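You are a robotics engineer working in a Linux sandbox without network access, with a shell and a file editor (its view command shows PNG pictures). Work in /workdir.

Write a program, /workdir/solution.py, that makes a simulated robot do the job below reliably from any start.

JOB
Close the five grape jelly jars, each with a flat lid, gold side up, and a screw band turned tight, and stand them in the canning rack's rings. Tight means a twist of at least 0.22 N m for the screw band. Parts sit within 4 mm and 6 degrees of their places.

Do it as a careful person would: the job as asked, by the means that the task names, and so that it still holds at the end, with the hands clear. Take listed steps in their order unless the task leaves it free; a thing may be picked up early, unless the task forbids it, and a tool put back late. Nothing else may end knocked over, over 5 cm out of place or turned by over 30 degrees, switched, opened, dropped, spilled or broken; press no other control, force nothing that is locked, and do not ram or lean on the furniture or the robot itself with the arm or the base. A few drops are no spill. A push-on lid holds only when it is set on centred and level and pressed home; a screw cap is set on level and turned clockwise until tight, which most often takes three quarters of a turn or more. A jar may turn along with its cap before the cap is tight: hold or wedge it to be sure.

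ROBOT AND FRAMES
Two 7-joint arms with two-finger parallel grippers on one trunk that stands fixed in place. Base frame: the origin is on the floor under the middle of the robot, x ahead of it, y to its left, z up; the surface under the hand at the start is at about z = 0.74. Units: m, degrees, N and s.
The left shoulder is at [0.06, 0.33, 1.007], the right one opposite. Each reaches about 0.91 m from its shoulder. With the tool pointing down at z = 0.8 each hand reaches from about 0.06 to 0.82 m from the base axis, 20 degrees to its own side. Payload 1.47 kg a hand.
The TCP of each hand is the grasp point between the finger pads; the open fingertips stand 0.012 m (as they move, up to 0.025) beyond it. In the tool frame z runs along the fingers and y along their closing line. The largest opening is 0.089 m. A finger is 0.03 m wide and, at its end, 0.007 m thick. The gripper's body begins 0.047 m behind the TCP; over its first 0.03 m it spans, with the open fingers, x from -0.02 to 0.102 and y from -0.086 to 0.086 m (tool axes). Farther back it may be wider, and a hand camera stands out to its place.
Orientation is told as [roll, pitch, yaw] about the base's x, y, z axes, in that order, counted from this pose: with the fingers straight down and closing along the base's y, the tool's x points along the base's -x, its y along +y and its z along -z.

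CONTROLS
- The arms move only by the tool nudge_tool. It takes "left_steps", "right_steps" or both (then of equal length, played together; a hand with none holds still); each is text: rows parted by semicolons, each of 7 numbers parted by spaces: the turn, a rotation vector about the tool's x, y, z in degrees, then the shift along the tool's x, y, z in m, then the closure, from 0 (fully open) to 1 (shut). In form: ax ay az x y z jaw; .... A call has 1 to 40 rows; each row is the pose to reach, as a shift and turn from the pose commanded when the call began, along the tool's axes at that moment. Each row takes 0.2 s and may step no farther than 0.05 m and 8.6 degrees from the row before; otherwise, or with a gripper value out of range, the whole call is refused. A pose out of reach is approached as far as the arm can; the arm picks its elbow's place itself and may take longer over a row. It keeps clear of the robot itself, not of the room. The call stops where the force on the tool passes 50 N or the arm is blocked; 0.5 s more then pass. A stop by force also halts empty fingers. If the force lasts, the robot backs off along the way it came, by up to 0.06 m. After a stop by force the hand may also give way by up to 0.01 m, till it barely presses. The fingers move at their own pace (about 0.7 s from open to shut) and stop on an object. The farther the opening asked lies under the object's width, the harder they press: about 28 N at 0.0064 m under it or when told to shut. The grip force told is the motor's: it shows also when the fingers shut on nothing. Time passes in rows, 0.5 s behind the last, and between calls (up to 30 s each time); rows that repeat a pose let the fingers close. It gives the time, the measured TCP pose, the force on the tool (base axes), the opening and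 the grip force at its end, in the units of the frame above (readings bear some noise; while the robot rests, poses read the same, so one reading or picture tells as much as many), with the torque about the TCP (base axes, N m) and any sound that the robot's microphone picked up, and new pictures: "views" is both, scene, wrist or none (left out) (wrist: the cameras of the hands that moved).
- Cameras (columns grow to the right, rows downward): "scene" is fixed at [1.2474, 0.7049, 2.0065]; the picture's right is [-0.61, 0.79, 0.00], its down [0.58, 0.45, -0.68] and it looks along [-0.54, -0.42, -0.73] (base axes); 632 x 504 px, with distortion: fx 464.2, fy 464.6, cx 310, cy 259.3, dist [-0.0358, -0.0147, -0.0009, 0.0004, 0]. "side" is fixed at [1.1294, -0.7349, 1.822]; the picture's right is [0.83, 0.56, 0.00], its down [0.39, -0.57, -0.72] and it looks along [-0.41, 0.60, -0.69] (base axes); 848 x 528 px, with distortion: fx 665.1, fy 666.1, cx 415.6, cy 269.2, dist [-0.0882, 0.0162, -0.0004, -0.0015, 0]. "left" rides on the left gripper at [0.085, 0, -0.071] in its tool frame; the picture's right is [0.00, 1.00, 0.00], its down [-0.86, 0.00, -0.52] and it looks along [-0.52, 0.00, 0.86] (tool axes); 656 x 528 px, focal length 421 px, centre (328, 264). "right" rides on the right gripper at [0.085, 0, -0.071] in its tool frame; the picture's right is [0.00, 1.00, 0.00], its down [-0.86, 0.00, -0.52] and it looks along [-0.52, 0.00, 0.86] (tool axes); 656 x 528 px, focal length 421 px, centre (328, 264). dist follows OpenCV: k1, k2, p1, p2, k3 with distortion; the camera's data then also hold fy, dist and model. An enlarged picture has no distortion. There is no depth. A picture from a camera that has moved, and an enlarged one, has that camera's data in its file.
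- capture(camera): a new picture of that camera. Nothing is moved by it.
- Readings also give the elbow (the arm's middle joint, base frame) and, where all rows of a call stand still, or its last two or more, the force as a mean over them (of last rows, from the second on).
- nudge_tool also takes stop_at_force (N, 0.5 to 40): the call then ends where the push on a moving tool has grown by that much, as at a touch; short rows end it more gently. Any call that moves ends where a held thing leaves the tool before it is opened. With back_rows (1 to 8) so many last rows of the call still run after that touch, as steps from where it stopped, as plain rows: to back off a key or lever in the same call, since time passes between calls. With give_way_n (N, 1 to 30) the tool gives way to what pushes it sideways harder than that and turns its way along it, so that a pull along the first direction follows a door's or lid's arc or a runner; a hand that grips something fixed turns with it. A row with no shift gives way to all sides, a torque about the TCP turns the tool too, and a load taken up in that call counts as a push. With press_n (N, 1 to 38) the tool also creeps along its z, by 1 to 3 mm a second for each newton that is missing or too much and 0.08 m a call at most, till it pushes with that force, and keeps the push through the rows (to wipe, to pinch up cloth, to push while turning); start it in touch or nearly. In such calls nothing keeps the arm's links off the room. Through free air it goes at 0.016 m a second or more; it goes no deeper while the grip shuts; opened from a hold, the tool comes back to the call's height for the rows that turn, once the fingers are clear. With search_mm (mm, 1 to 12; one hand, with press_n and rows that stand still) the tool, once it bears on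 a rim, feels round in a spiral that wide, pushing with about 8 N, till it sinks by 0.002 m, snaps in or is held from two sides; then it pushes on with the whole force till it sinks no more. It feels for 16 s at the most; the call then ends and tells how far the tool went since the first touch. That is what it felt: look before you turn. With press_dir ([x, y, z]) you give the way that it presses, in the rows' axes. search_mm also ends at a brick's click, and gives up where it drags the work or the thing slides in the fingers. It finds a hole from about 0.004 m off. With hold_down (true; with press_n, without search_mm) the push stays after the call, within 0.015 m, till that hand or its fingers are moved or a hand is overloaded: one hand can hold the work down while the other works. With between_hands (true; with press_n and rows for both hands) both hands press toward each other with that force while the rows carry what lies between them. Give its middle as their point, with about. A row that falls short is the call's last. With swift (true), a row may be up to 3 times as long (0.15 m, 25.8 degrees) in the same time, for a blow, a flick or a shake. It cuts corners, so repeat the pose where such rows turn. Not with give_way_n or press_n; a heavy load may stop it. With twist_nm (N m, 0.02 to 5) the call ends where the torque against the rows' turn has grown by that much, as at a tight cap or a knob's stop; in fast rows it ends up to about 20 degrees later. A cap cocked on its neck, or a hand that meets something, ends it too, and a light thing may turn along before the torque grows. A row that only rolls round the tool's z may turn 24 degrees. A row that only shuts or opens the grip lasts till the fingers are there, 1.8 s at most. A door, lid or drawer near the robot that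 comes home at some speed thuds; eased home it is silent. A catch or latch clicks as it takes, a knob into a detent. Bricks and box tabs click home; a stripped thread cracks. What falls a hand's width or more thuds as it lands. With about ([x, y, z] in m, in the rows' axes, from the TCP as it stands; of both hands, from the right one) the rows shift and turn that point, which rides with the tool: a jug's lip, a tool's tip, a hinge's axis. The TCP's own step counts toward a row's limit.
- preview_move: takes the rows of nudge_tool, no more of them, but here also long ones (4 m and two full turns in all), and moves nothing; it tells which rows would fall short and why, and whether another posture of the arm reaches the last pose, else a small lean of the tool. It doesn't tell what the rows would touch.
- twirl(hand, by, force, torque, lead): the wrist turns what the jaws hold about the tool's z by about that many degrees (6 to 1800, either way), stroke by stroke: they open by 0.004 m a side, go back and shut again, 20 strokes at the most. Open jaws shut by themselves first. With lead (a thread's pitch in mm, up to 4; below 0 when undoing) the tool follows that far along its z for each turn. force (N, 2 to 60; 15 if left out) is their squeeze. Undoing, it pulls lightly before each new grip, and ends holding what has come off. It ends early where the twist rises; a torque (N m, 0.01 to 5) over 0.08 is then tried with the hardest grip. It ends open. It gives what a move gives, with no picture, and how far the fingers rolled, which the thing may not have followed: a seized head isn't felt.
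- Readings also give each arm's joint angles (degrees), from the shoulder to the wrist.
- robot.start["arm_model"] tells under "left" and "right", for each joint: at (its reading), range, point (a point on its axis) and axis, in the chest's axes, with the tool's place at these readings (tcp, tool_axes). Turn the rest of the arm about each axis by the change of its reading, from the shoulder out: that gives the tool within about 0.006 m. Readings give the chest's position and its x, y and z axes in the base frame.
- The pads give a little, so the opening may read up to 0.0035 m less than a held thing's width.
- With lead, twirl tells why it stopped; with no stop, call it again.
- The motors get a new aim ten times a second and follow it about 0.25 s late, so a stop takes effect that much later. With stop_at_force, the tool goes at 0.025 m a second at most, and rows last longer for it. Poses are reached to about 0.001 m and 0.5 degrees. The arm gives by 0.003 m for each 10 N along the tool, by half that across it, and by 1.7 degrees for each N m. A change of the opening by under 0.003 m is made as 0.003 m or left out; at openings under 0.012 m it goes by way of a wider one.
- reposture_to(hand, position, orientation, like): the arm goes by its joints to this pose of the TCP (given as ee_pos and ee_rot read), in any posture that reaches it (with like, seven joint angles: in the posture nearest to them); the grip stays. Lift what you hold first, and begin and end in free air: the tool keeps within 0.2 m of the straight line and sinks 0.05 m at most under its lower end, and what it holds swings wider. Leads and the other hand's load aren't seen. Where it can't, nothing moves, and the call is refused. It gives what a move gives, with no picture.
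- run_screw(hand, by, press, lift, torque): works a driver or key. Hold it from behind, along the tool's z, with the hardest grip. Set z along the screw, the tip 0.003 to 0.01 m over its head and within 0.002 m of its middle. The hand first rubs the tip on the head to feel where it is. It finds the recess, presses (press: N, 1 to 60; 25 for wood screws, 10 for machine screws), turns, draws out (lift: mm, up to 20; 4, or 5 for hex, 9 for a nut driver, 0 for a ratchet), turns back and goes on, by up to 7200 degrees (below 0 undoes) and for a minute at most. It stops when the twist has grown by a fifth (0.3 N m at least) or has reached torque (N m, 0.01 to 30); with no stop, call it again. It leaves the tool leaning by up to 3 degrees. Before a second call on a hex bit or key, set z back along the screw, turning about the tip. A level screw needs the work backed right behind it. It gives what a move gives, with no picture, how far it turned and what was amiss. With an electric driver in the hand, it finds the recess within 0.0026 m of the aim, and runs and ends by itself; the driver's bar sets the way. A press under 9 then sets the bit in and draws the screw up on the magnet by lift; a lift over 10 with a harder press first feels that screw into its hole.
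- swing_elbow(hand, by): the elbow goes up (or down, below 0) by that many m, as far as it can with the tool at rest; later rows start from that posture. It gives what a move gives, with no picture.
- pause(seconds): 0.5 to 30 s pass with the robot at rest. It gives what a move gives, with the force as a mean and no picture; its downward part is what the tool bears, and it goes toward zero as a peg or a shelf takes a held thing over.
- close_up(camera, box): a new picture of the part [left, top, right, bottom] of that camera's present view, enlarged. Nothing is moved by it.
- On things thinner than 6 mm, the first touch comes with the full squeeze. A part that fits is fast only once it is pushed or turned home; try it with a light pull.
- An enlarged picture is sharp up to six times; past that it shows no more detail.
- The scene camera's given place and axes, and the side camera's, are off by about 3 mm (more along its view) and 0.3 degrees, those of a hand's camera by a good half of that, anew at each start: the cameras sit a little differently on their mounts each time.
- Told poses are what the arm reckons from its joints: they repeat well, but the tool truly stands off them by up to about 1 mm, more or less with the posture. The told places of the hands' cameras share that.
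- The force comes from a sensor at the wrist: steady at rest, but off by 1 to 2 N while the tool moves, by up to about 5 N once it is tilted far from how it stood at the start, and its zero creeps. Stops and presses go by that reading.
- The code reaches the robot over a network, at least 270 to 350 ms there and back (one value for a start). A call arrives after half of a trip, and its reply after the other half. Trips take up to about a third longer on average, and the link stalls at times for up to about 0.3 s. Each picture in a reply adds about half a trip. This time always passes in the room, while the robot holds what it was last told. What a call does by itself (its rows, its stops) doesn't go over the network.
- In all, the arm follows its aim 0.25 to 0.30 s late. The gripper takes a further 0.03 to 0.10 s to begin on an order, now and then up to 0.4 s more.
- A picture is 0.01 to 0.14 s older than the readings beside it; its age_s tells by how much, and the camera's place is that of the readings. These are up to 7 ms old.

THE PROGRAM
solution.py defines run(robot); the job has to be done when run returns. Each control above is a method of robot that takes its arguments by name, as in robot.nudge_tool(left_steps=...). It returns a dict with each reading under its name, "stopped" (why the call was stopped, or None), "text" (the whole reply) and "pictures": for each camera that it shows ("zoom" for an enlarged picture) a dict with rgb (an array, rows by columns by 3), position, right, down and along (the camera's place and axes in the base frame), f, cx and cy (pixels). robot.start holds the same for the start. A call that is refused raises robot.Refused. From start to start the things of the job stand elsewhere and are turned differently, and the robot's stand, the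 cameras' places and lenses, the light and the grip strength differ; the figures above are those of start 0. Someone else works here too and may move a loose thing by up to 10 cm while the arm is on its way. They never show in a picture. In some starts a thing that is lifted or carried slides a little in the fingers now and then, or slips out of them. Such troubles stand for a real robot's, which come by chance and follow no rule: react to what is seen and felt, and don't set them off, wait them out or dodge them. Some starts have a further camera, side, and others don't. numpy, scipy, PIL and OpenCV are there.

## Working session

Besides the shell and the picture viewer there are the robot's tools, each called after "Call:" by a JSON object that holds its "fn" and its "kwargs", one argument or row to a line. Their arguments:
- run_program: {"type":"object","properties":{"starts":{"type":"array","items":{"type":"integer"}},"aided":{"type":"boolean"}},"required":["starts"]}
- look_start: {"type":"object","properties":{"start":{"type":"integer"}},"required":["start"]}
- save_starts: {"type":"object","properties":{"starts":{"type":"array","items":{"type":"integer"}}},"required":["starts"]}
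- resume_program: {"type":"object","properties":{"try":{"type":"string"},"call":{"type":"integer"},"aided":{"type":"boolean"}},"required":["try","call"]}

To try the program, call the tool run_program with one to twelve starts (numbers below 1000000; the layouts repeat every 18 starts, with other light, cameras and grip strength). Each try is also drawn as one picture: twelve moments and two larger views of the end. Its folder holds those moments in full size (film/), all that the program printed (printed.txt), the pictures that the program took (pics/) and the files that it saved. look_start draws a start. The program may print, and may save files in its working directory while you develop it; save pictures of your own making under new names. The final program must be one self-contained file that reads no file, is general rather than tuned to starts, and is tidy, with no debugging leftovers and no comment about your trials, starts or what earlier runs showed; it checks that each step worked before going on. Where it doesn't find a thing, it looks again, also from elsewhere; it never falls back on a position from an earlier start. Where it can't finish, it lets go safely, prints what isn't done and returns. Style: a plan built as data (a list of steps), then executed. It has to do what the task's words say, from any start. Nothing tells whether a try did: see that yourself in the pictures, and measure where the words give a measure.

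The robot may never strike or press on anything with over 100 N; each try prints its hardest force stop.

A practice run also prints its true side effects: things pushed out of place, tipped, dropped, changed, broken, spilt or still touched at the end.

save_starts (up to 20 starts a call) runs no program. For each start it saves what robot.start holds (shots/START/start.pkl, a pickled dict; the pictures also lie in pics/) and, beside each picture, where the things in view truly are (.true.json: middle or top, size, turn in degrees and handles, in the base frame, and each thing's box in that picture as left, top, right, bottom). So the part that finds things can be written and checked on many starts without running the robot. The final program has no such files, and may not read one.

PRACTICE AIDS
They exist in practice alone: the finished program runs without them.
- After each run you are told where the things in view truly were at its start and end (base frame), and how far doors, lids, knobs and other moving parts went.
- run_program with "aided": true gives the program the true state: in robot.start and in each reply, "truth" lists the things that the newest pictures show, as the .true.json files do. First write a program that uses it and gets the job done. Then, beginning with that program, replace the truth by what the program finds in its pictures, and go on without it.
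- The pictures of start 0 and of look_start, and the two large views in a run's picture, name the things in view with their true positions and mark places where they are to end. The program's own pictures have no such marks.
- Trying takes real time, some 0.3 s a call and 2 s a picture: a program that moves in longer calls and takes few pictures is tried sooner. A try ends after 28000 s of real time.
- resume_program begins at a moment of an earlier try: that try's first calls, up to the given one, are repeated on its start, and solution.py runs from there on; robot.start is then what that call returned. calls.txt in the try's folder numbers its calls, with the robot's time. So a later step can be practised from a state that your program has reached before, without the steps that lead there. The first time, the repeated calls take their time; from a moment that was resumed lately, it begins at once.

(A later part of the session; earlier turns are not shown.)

View /workdir/runs/033_start44/film.png

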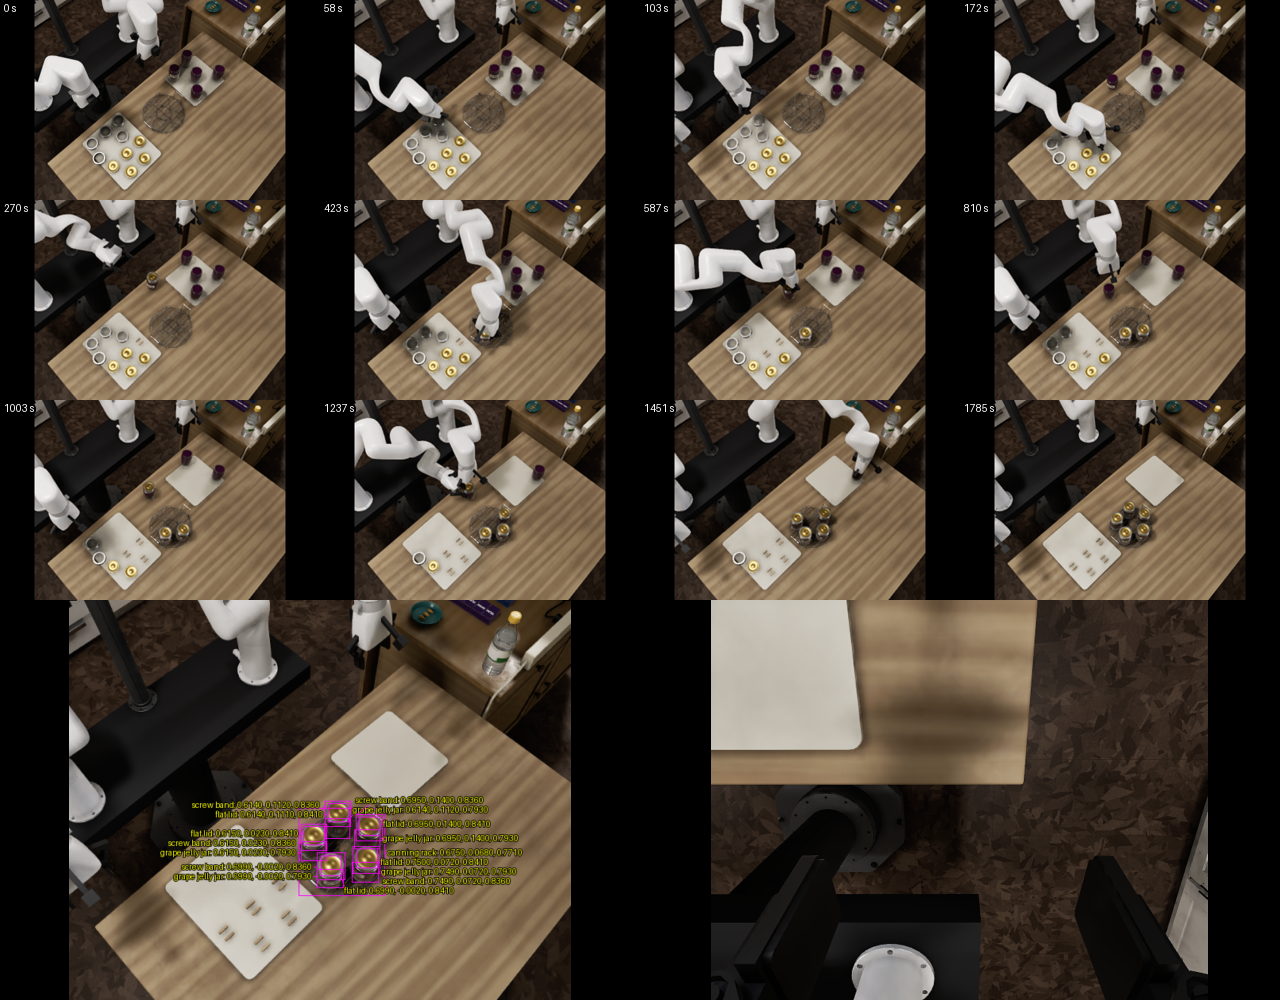

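```bash
cd /workdir && cat > cp.py <<'EOF'
import glob,sys,json
from PIL import Image, ImageDraw
def table(d):
    calls=[l.split() for l in open(d+'/calls.txt')]
    shots=[c for c in calls if c[3] in('capture','close_up')]
    pics=sorted([p for p in glob.glob(d+'/pics/*.png') if '/000_' not in p],key=lambda p:int(p.split('/')[-1].split('_')[0]))
    return calls,[(int(c[0]),float(c[1]),p) for c,p in zip(shots,pics)]
def seq(d): return ''.join({'nudge_tool':'n','reposture_to':'r','capture':'C','close_up':'Z'}[c[3]] for c in table(d)[0])
def sheet(items,out,cols=5,w=320):
    h=int(w*528/656); W=Image.new('RGB',(cols*w,((len(items)+cols-1)//cols)*h))
    for j,(t,p) in enumerate(items):
        im=Image.open(p).convert('RGB').resize((w,h),Image.LANCZOS); D=ImageDraw.Draw(im); D.rectangle((0,0,110,14),fill=0); D.text((3,2),t,fill=(255,255,0)); W.paste(im,(w*(j%cols),h*(j//cols)))
    W.save(out)
EOF
python3 - <<'EOF'
from cp import *
import re
c,T=table('runs/033_start44')
sheet([(f'44 #{n} {t:.0f}s',p) for n,t,p in T if 160<t<300],'v/m.png')
for s in (42,45,46,51,53):
    q=seq(f'runs/033_start{s}')
    print(s,[(m.start()+1,q[max(m.start()-22,0):m.start()]+'|'+q[m.start():m.start()+14]) for m in re.finditer('rCrC',q)])
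EOF
```

```text
42 [(6, 'rrrCr|rCrCrnZnZnZnZn'), (39, 'nZnZnZnrnZnZnZnZnZnZnr|rCrCnZnnnnnnnn'), (170, 'nnnnnnnnnnCZnnnnnnnZnn|rCrCnZnnrnrrCr'), (184, 'nnnnnZnnrCrCnZnnrnrrCr|rCrCnZnnnnnnnn'), (315, 'nZnnnnnnnnnnnCZnnnnZnn|rCrCnZnnnnnnnn'), (444, 'rCnZnnnnnnnnnCZnnnnZnn|rCrCnZnnnnnnnn'), (577, 'ZnnnnnnnnnCZnnnnnnnZnn|rCrCnZnnnnnnnn')]
45 [(6, 'rrrCr|rCrCrnZnZnZnZn'), (39, 'nZnZnZnrnZnZnZnZnZnZnr|rCrCnZnnnnnnnn'), (169, 'nZnnnnnnnnnnnCZnnnnZnn|rCrCnZnnnnnnnn'), (296, 'rCnZnnnnnnnnnnnnnnnrnr|rCrCnZnrrCnZnn'), (329, 'ZnnnnnnnnnnnCZnnnnnZnn|rCrCnZnnnnnnnn'), (463, 'ZnnnnnnnnnCZnnnnnnnZnn|rCrCnZnnnnnnnn'), (537, 'ZnnnnnZZnnnnrnnnnnnnnr|rCrCnZnrnnnnnn'), (637, 'rCnZnnnnnnnnnCZnnnnZnn|rCrCnZnnnnnnnn')]
46 [(6, 'rrrCr|rCrCrnZnZnZnZn'), (39, 'nZnZnZnrnZnZnZnZnZnZnr|rCrCnZnnnnnnnn'), (174, 'nZnnnnnnnnnnnCZnnnnZnn|rCrCnZnnnnnnnn'), (308, 'ZnnnnnnnnnnnCZnnnnnZnn|rCrCnZnnnnnnnn'), (363, 'nnnnZnnnnnnnnnZnZnrnnr|rCrCnZnrnnnnnn'), (467, 'ZnnnnnnnnnCZnnnnnnnZnn|rCrCnZnnnnnnnn'), (600, 'rCnZnnnnnnnnnCZnnnnZnn|rCrCnZnnnnnnnn')]
51 [(6, 'rrrCr|rCrCrCrnZnZnZn'), (41, 'nZnZnZnrnZnZnZnZnZnZnr|rCrCrCnZnnnnnn'), (179, 'nnnnnnnnnnCZnnnnnnnZnn|rCrCnZnnnnnnnn'), (311, 'ZnnnnnnnnnnnCZnnnnnZnn|rCrCnZnnnnnnnn'), (443, 'nZnnnnnnnnnnnCZnnnnZnn|rCrCnZnnnnnnnn'), (501, 'nnZnnnnnnnnnZnZnnnrnnr|rCrCnZnrnnnnnn'), (604, 'rCnZnnnnnnnnnCZnnnnZnn|rCrCnZnnnnnnnn')]
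53 [(6, 'rrrCr|rCrCrCrnZnZnZn'), (41, 'nZnZnZnrnZnZnZnZnZnZnr|rCrCrCnZnnnnnn'), (174, 'nZnnnnnnnnnnnCZnnnnZnn|rCrCnZnnnnnnnn'), (312, 'nnnnnnnnnnCZnnnnnnnZnn|rCrCnZnnnnnnnn'), (338, 'nZnnnnnnnnnnnnnnrnrrCr|rCrCnZnnnnnnnn'), (468, 'rCnZnnnnnnnnnCZnnnnZnn|rCrCnZnnnnnnnn'), (596, 'nZnnnnnnnnnCZnnnnnnZnn|rCrCnZnnnnnnnn'), (657, 'nZnnnnnnnnnZnZnnnnrnnr|rCrCnZnrnnnnnn')]
```

View /workdir/v/m.png

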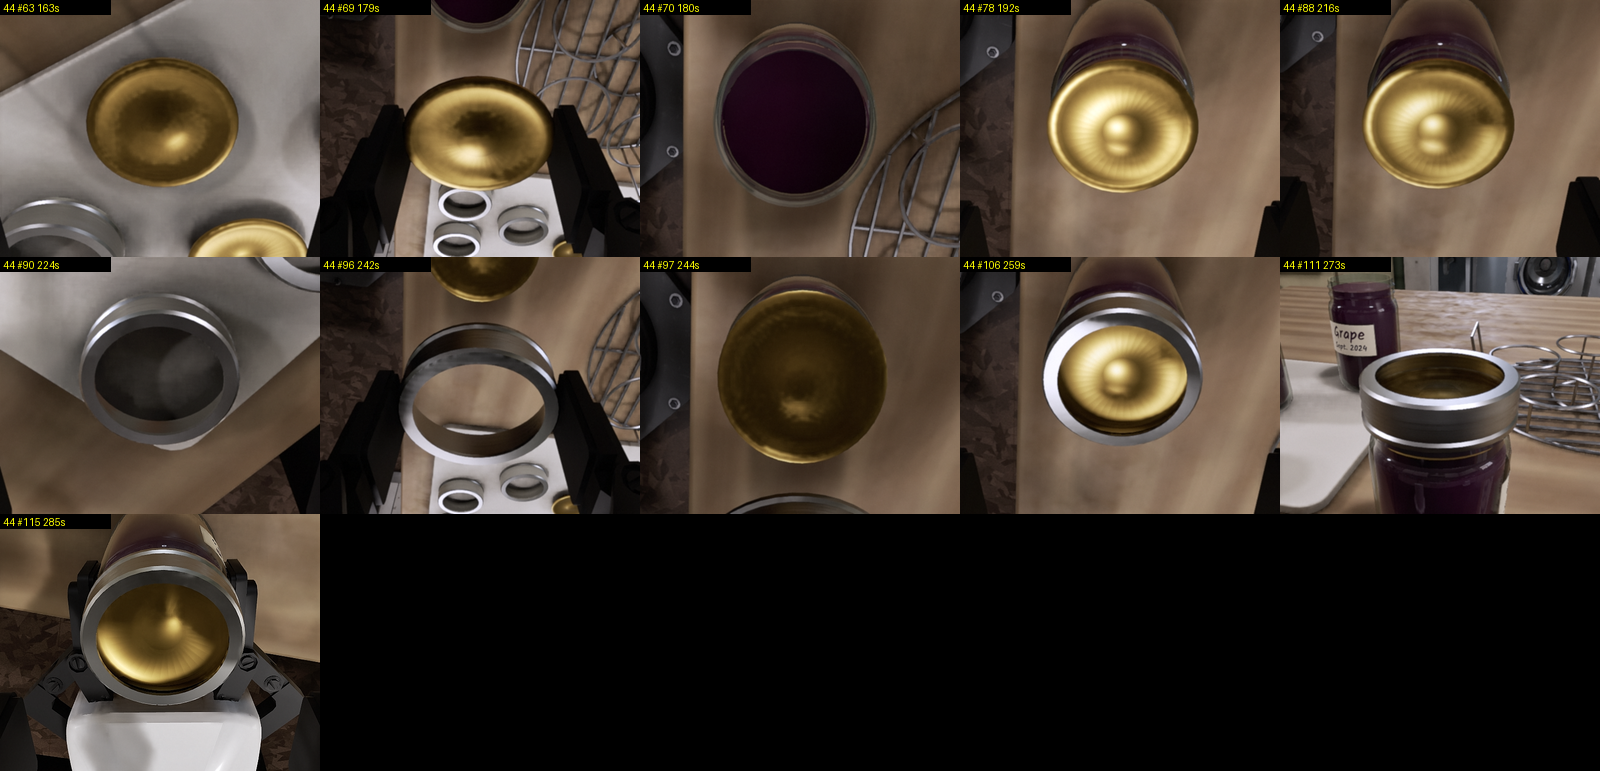

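```bash
cd /workdir && python3 - <<'EOF'
from cp import *
items=[]
for s,ns in ((45,(515,521,522,540,561,'x')),(46,(356,358,366,384)),(51,(493,495,504,522)),(53,(648,650,660,678))):
    c,T=table(f'runs/033_start{s}')
    lo,hi={45:(513,575),46:(330,392),51:(468,530),53:(622,686)}[s]
    print(s,[(n,p.split('/')[-1][:-4]) for n,t,p in T if lo<=n<=hi])
EOF
```

```text
45 [(513, '568_zoom'), (515, '570_zoom'), (521, '576_zoom'), (522, '577_zoom'), (538, '594_left'), (540, '596_left'), (542, '598_zoom'), (554, '610_zoom'), (558, '614_right'), (560, '616_zoom'), (566, '623_zoom'), (567, '624_zoom'), (573, '630_zoom')]
46 [(330, '379_right'), (332, '382_zoom'), (338, '388_zoom'), (339, '389_zoom'), (345, '395_zoom'), (355, '406_zoom'), (357, '408_zoom'), (364, '415_left'), (366, '417_left'), (368, '419_zoom'), (380, '432_zoom'), (384, '436_right'), (386, '438_zoom'), (392, '444_zoom')]
51 [(473, '527_zoom'), (474, '528_zoom'), (481, '535_zoom'), (491, '546_zoom'), (493, '548_zoom'), (502, '557_left'), (504, '559_left'), (506, '561_zoom'), (518, '574_zoom'), (522, '578_right'), (524, '580_zoom'), (530, '586_zoom')]
53 [(626, '686_zoom'), (627, '687_zoom'), (636, '697_zoom'), (646, '707_zoom'), (648, '709_zoom'), (658, '719_left'), (660, '721_left'), (662, '723_zoom'), (674, '736_zoom'), (678, '740_right'), (680, '742_zoom'), (686, '748_zoom')]
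```

```bash
cd /workdir && python3 - <<'EOF'
from cp import *
items=[]
for s,ns in ((45,(515,521,522,540,566)),(46,(330,357,366,384,386)),(51,(491,493,504,522,524)),(53,(646,648,660,678,680))):
    c,T=table(f'runs/033_start{s}')
    items+=[(f'{s} #{n} {t:.0f}s',p) for n,t,p in T if n in ns]
sheet(items,'v/m.png')
c,T=table('runs/033_start45'); print([(x[0],x[1],x[3][:3]) for x in c[519:530]])
EOF
```

```text
[('520', '1211.2', 'nud'), ('521', '1211.5', 'clo'), ('522', '1213.6', 'clo'), ('523', '1215.7', 'nud'), ('524', '1217.2', 'nud'), ('525', '1221.2', 'nud'), ('526', '1222.3', 'nud'), ('527', '1223.3', 'rep'), ('528', '1226.5', 'nud'), ('529', '1232.0', 'nud'), ('530', '1233.8', 'nud')]
```

View /workdir/v/m.png

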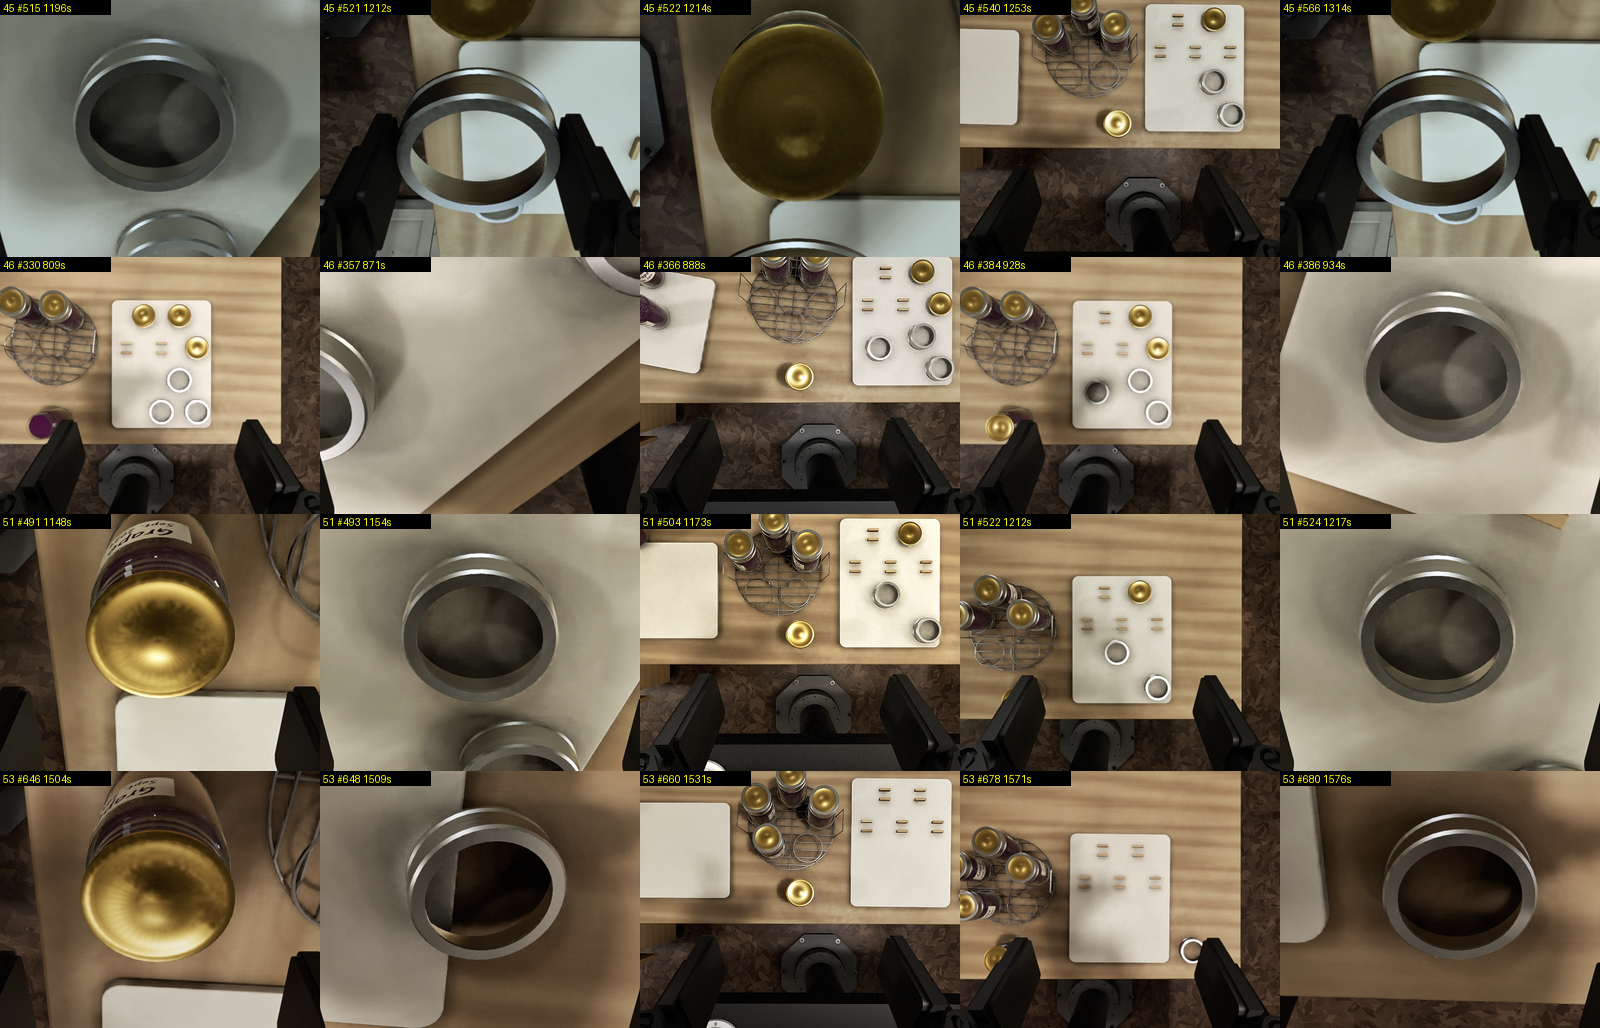

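```bash
cd /workdir && cat > solution.py <<'EOF'
def run(robot):
    s = robot.start
    for k in ('clock', 'stopped', 'right_ee_pos', 'right_ee_rot', 'right_wrist_force', 'right_torque', 'right_width', 'right_grip_force'):
        print(k, s.get(k))
    r = robot.capture(camera='scene')
    for t in r.get('truth') or []:
        if t['centre'][0] < 0.6 and t['centre'][2] > 0.78:
            print(t['name'], t['centre'], t['yaw'], t['tilt'])
    robot.capture(camera='right')
EOF
```

```text
(no output)
```

Call:
{"fn": "resume_program", "kwargs": {
  "try": "033_start45",
  "call": 525,
  "aided": true
}}

```text
start 45: the program ran to its end; ended at 1222 s after 2 calls; force stops 0; side effects: jl band4 is still touched; picture: runs/034_start45/film.png
truly, at the start (base frame, m): canning rack middle [0.716, 0.23, 0.771], turned -89.0 degrees; grape jelly jar middle [0.578, 0.616, 0.796], turned -105.0 degrees; flat lid middle [0.72, 0.045, 0.758], turned -90.0 degrees; grape jelly jar middle [0.562, 0.441, 0.796], turned 165.0 degrees; flat lid middle [0.72, -0.045, 0.758], turned -90.0 degrees; grape jelly jar middle [0.654, 0.535, 0.796], turned -91.0 degrees; flat lid middle [0.72, -0.135, 0.758], turned -90.0 degrees; grape jelly jar middle [0.872, 0.603, 0.788], turned 57.0 degrees; flat lid middle [0.801, 0.0, 0.758], turned -90.0 degrees; grape jelly jar middle [0.746, 0.513, 0.796], turned -2.0 degrees; flat lid middle [0.801, -0.09, 0.758], turned -90.0 degrees; screw band middle [0.547, 0.091, 0.755], turned 9.0 degrees; screw band middle [0.558, -0.045, 0.757], turned -90.0 degrees; screw band middle [0.558, -0.135, 0.757], turned -90.0 degrees; screw band middle [0.638, 0.0, 0.757], turned -90.0 degrees; screw band middle [0.638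, -0.09, 0.757], turned -90.0 degrees
truly, at the end (base frame, m): canning rack middle [0.716, 0.23, 0.771], turned -89.0 degrees; grape jelly jar middle [0.534, 0.153, 0.788], turned -155.0 degrees; flat lid middle [0.737, 0.303, 0.841], turned -24.0 degrees; grape jelly jar middle [0.737, 0.303, 0.793], turned -160.0 degrees; flat lid middle [0.792, 0.231, 0.841], turned 74.0 degrees; grape jelly jar middle [0.792, 0.231, 0.793], turned -30.0 degrees; flat lid middle [0.534, 0.152, 0.836], turned -9.0 degrees; grape jelly jar middle [0.872, 0.603, 0.788], turned 57.0 degrees; flat lid middle [0.742, 0.16, 0.841], turned 92.0 degrees; grape jelly jar middle [0.742, 0.16, 0.793], turned 87.0 degrees; flat lid middle [0.801, -0.09, 0.758], turned -90.0 degrees; screw band middle [0.737, 0.303, 0.836], turned 62.0 degrees; screw band middle [0.742, 0.16, 0.836], turned 172.0 degrees; screw band middle [0.558, -0.135, 0.757], turned -90.0 degrees; screw band middle [0.792, 0.231, 0.836], turned 48.0 degrees; screw band middle [0.534, 0.152, 0.837], turned -23.0 degrees
clock 1221.2
stopped stopped in row 16 (right hand): the force on the tool changed by as much as was asked; the commanded pose now lies on the row's line, as far along as the tool got
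right_ee_pos [0.5345, 0.1515, 0.8468]
right_ee_rot [-0.3, -0.1, -89.8]
right_wrist_force [0.9, 0.2, -0.4]
right_torque [-0.17, 0.01, 0.02]
right_width 0.0647
right_grip_force 28.0
grape jelly jar [0.534, 0.153, 0.788] -155.0 1
flat lid [0.534, 0.152, 0.836] -9.0 1
screw band [0.534, 0.152, 0.838] -23.0 1
```

```bash
cd /workdir && cp keep_v6.py solution.py && md5sum solution.py && ls runs | tail -2
```

```text
38ebb02b22f1ba892873d7baafaac126  solution.py
033_start53
034_start45
```

```bash
cd /workdir && md5sum solution.py keep_v6.py runs/032_start30/solution.py runs/033_start53/solution.py && python3 -m py_compile solution.py && echo "-- file/aid/debug words:" && grep -nE "open\(|pickle|truth|imwrite|savefig|TODO|debug|trial|sleep" solution.py; echo "-- prints:"; grep -n "print(" solution.py; echo "-- comments:"; grep -n "#" solution.py | cut -c1-20,85-120; echo "-- setbacks in the 24 tries:"; cat runs/032_*/printed.txt runs/033_*/printed.txt | sed 's/jar [0-9]/jar N/' | sort | uniq -c; python3 - <<'EOF'
from PIL import Image, ImageDraw
import glob
W=Image.new('RGB',(4*400,3*320))
for j,s in enumerate(range(42,54)):
    f=sorted(glob.glob(f'/workdir/runs/033_start{s}/film/*.png'))[-1]
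    im=Image.open(f).convert('RGB'); w,h=im.size
    im=im.crop((int(w*.22),int(h*.27),int(w*.82),int(h*.87))).resize((400,320),Image.LANCZOS)
    ImageDraw.Draw(im).text((3,3),str(s),fill=(255,255,0)); W.paste(im,(400*(j%4),320*(j//4)))
W.save('/workdir/v/ends033.png')
EOF
```

```text
38ebb02b22f1ba892873d7baafaac126  solution.py
38ebb02b22f1ba892873d7baafaac126  keep_v6.py
38ebb02b22f1ba892873d7baafaac126  runs/032_start30/solution.py
38ebb02b22f1ba892873d7baafaac126  runs/033_start53/solution.py
-- file/aid/debug words:
218:        trials = crowd + stride * (crowd[a] - crowd[b] + gather * (crowd[leaders] - crowd))
219:        tried = rate(trials)
220:        crowd = np.where((tried > ratings)[:, None], trials, crowd)
-- prints:
1613:            print(f'Setback at "{step.title}": {trouble}')
1620:            print(f'The hands could not be taken clear: {trouble}')
1621:        print('Not done:', '; '.join(step.title for step in steps))
1623:        print('All five jars are closed tight and stand in the rack.')
-- comments:
28:# ------------------ geometry
70:# -------------------- vision
483:# --------------------- hands
868:# ------------------ planning
956:# --------------- the workbench
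1009:    # Finding a
1067:    # Taking an
1131:# ----------------------- job
1435:    # After a s
1567:# ---------------------- plan
-- setbacks in the 24 tries:
     24 All five jars are closed tight and stand in the rack.
      1 Setback at "bring jar N to the work place": a part is not where it was seen
      3 Setback at "bring jar N to the work place": something slipped in the left hand
      1 Setback at "set a band on jar N": a part is not where it was seen
      1 Setback at "set a band on jar N": the fingers came down on something
      2 Setback at "set a band on jar N": the jar is not under the band
      1 Setback at "set a band on jar N": the right fingers did not close on their part
      7 Setback at "stand jar N in the rack": something slipped in the left hand
```

View /workdir/v/ends033.png

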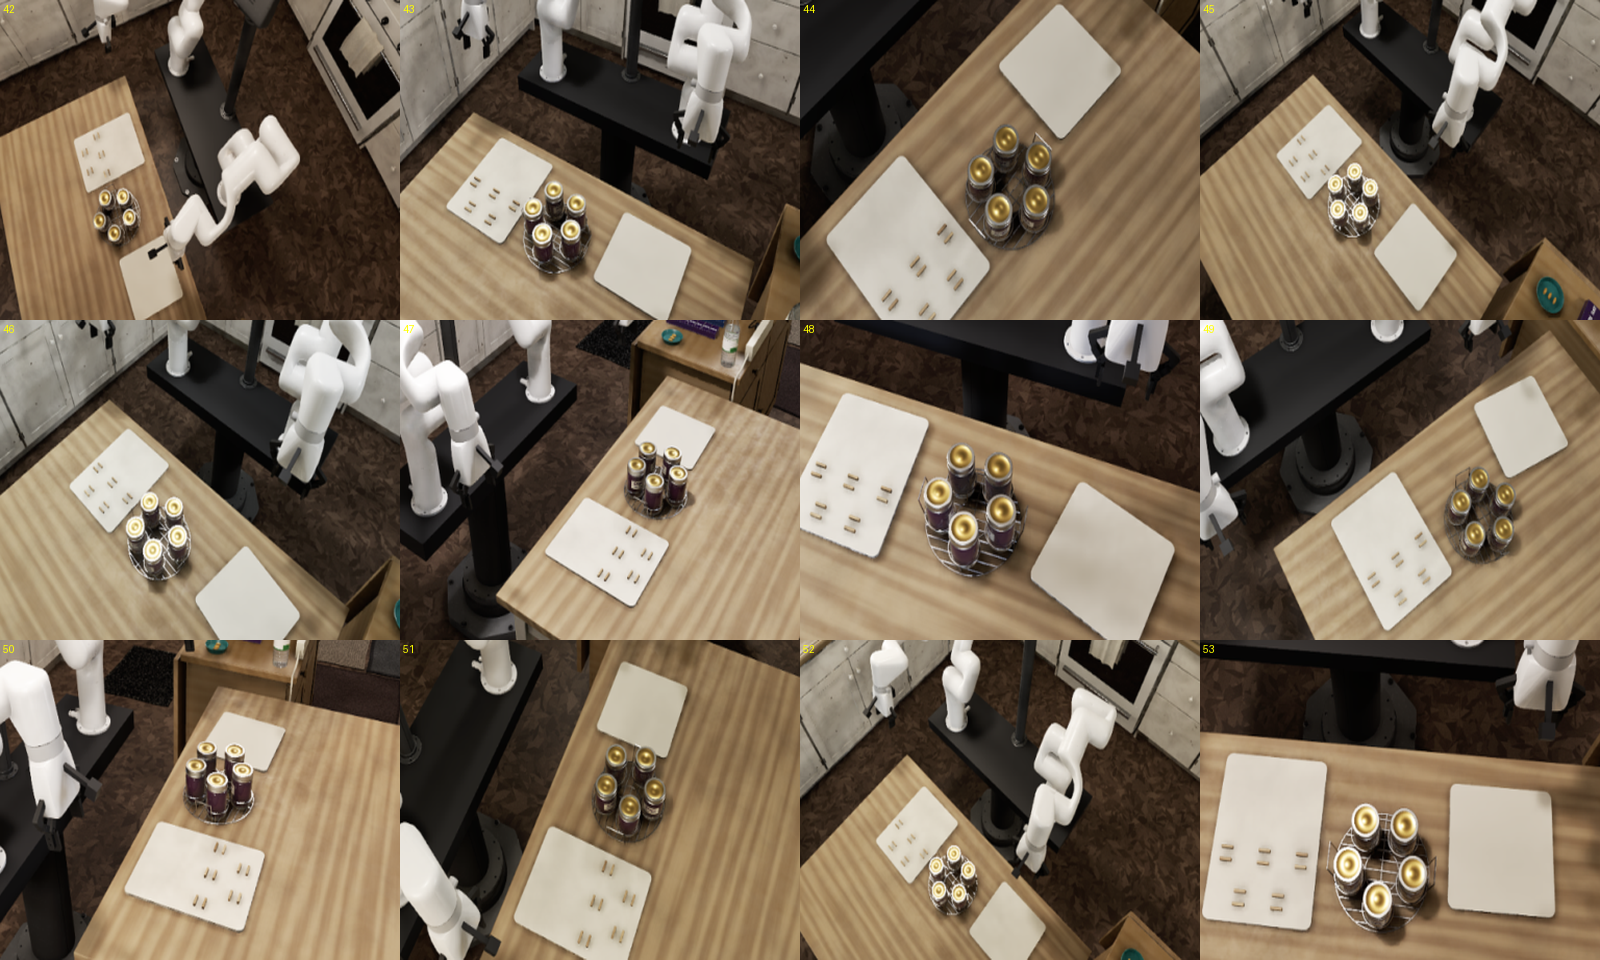

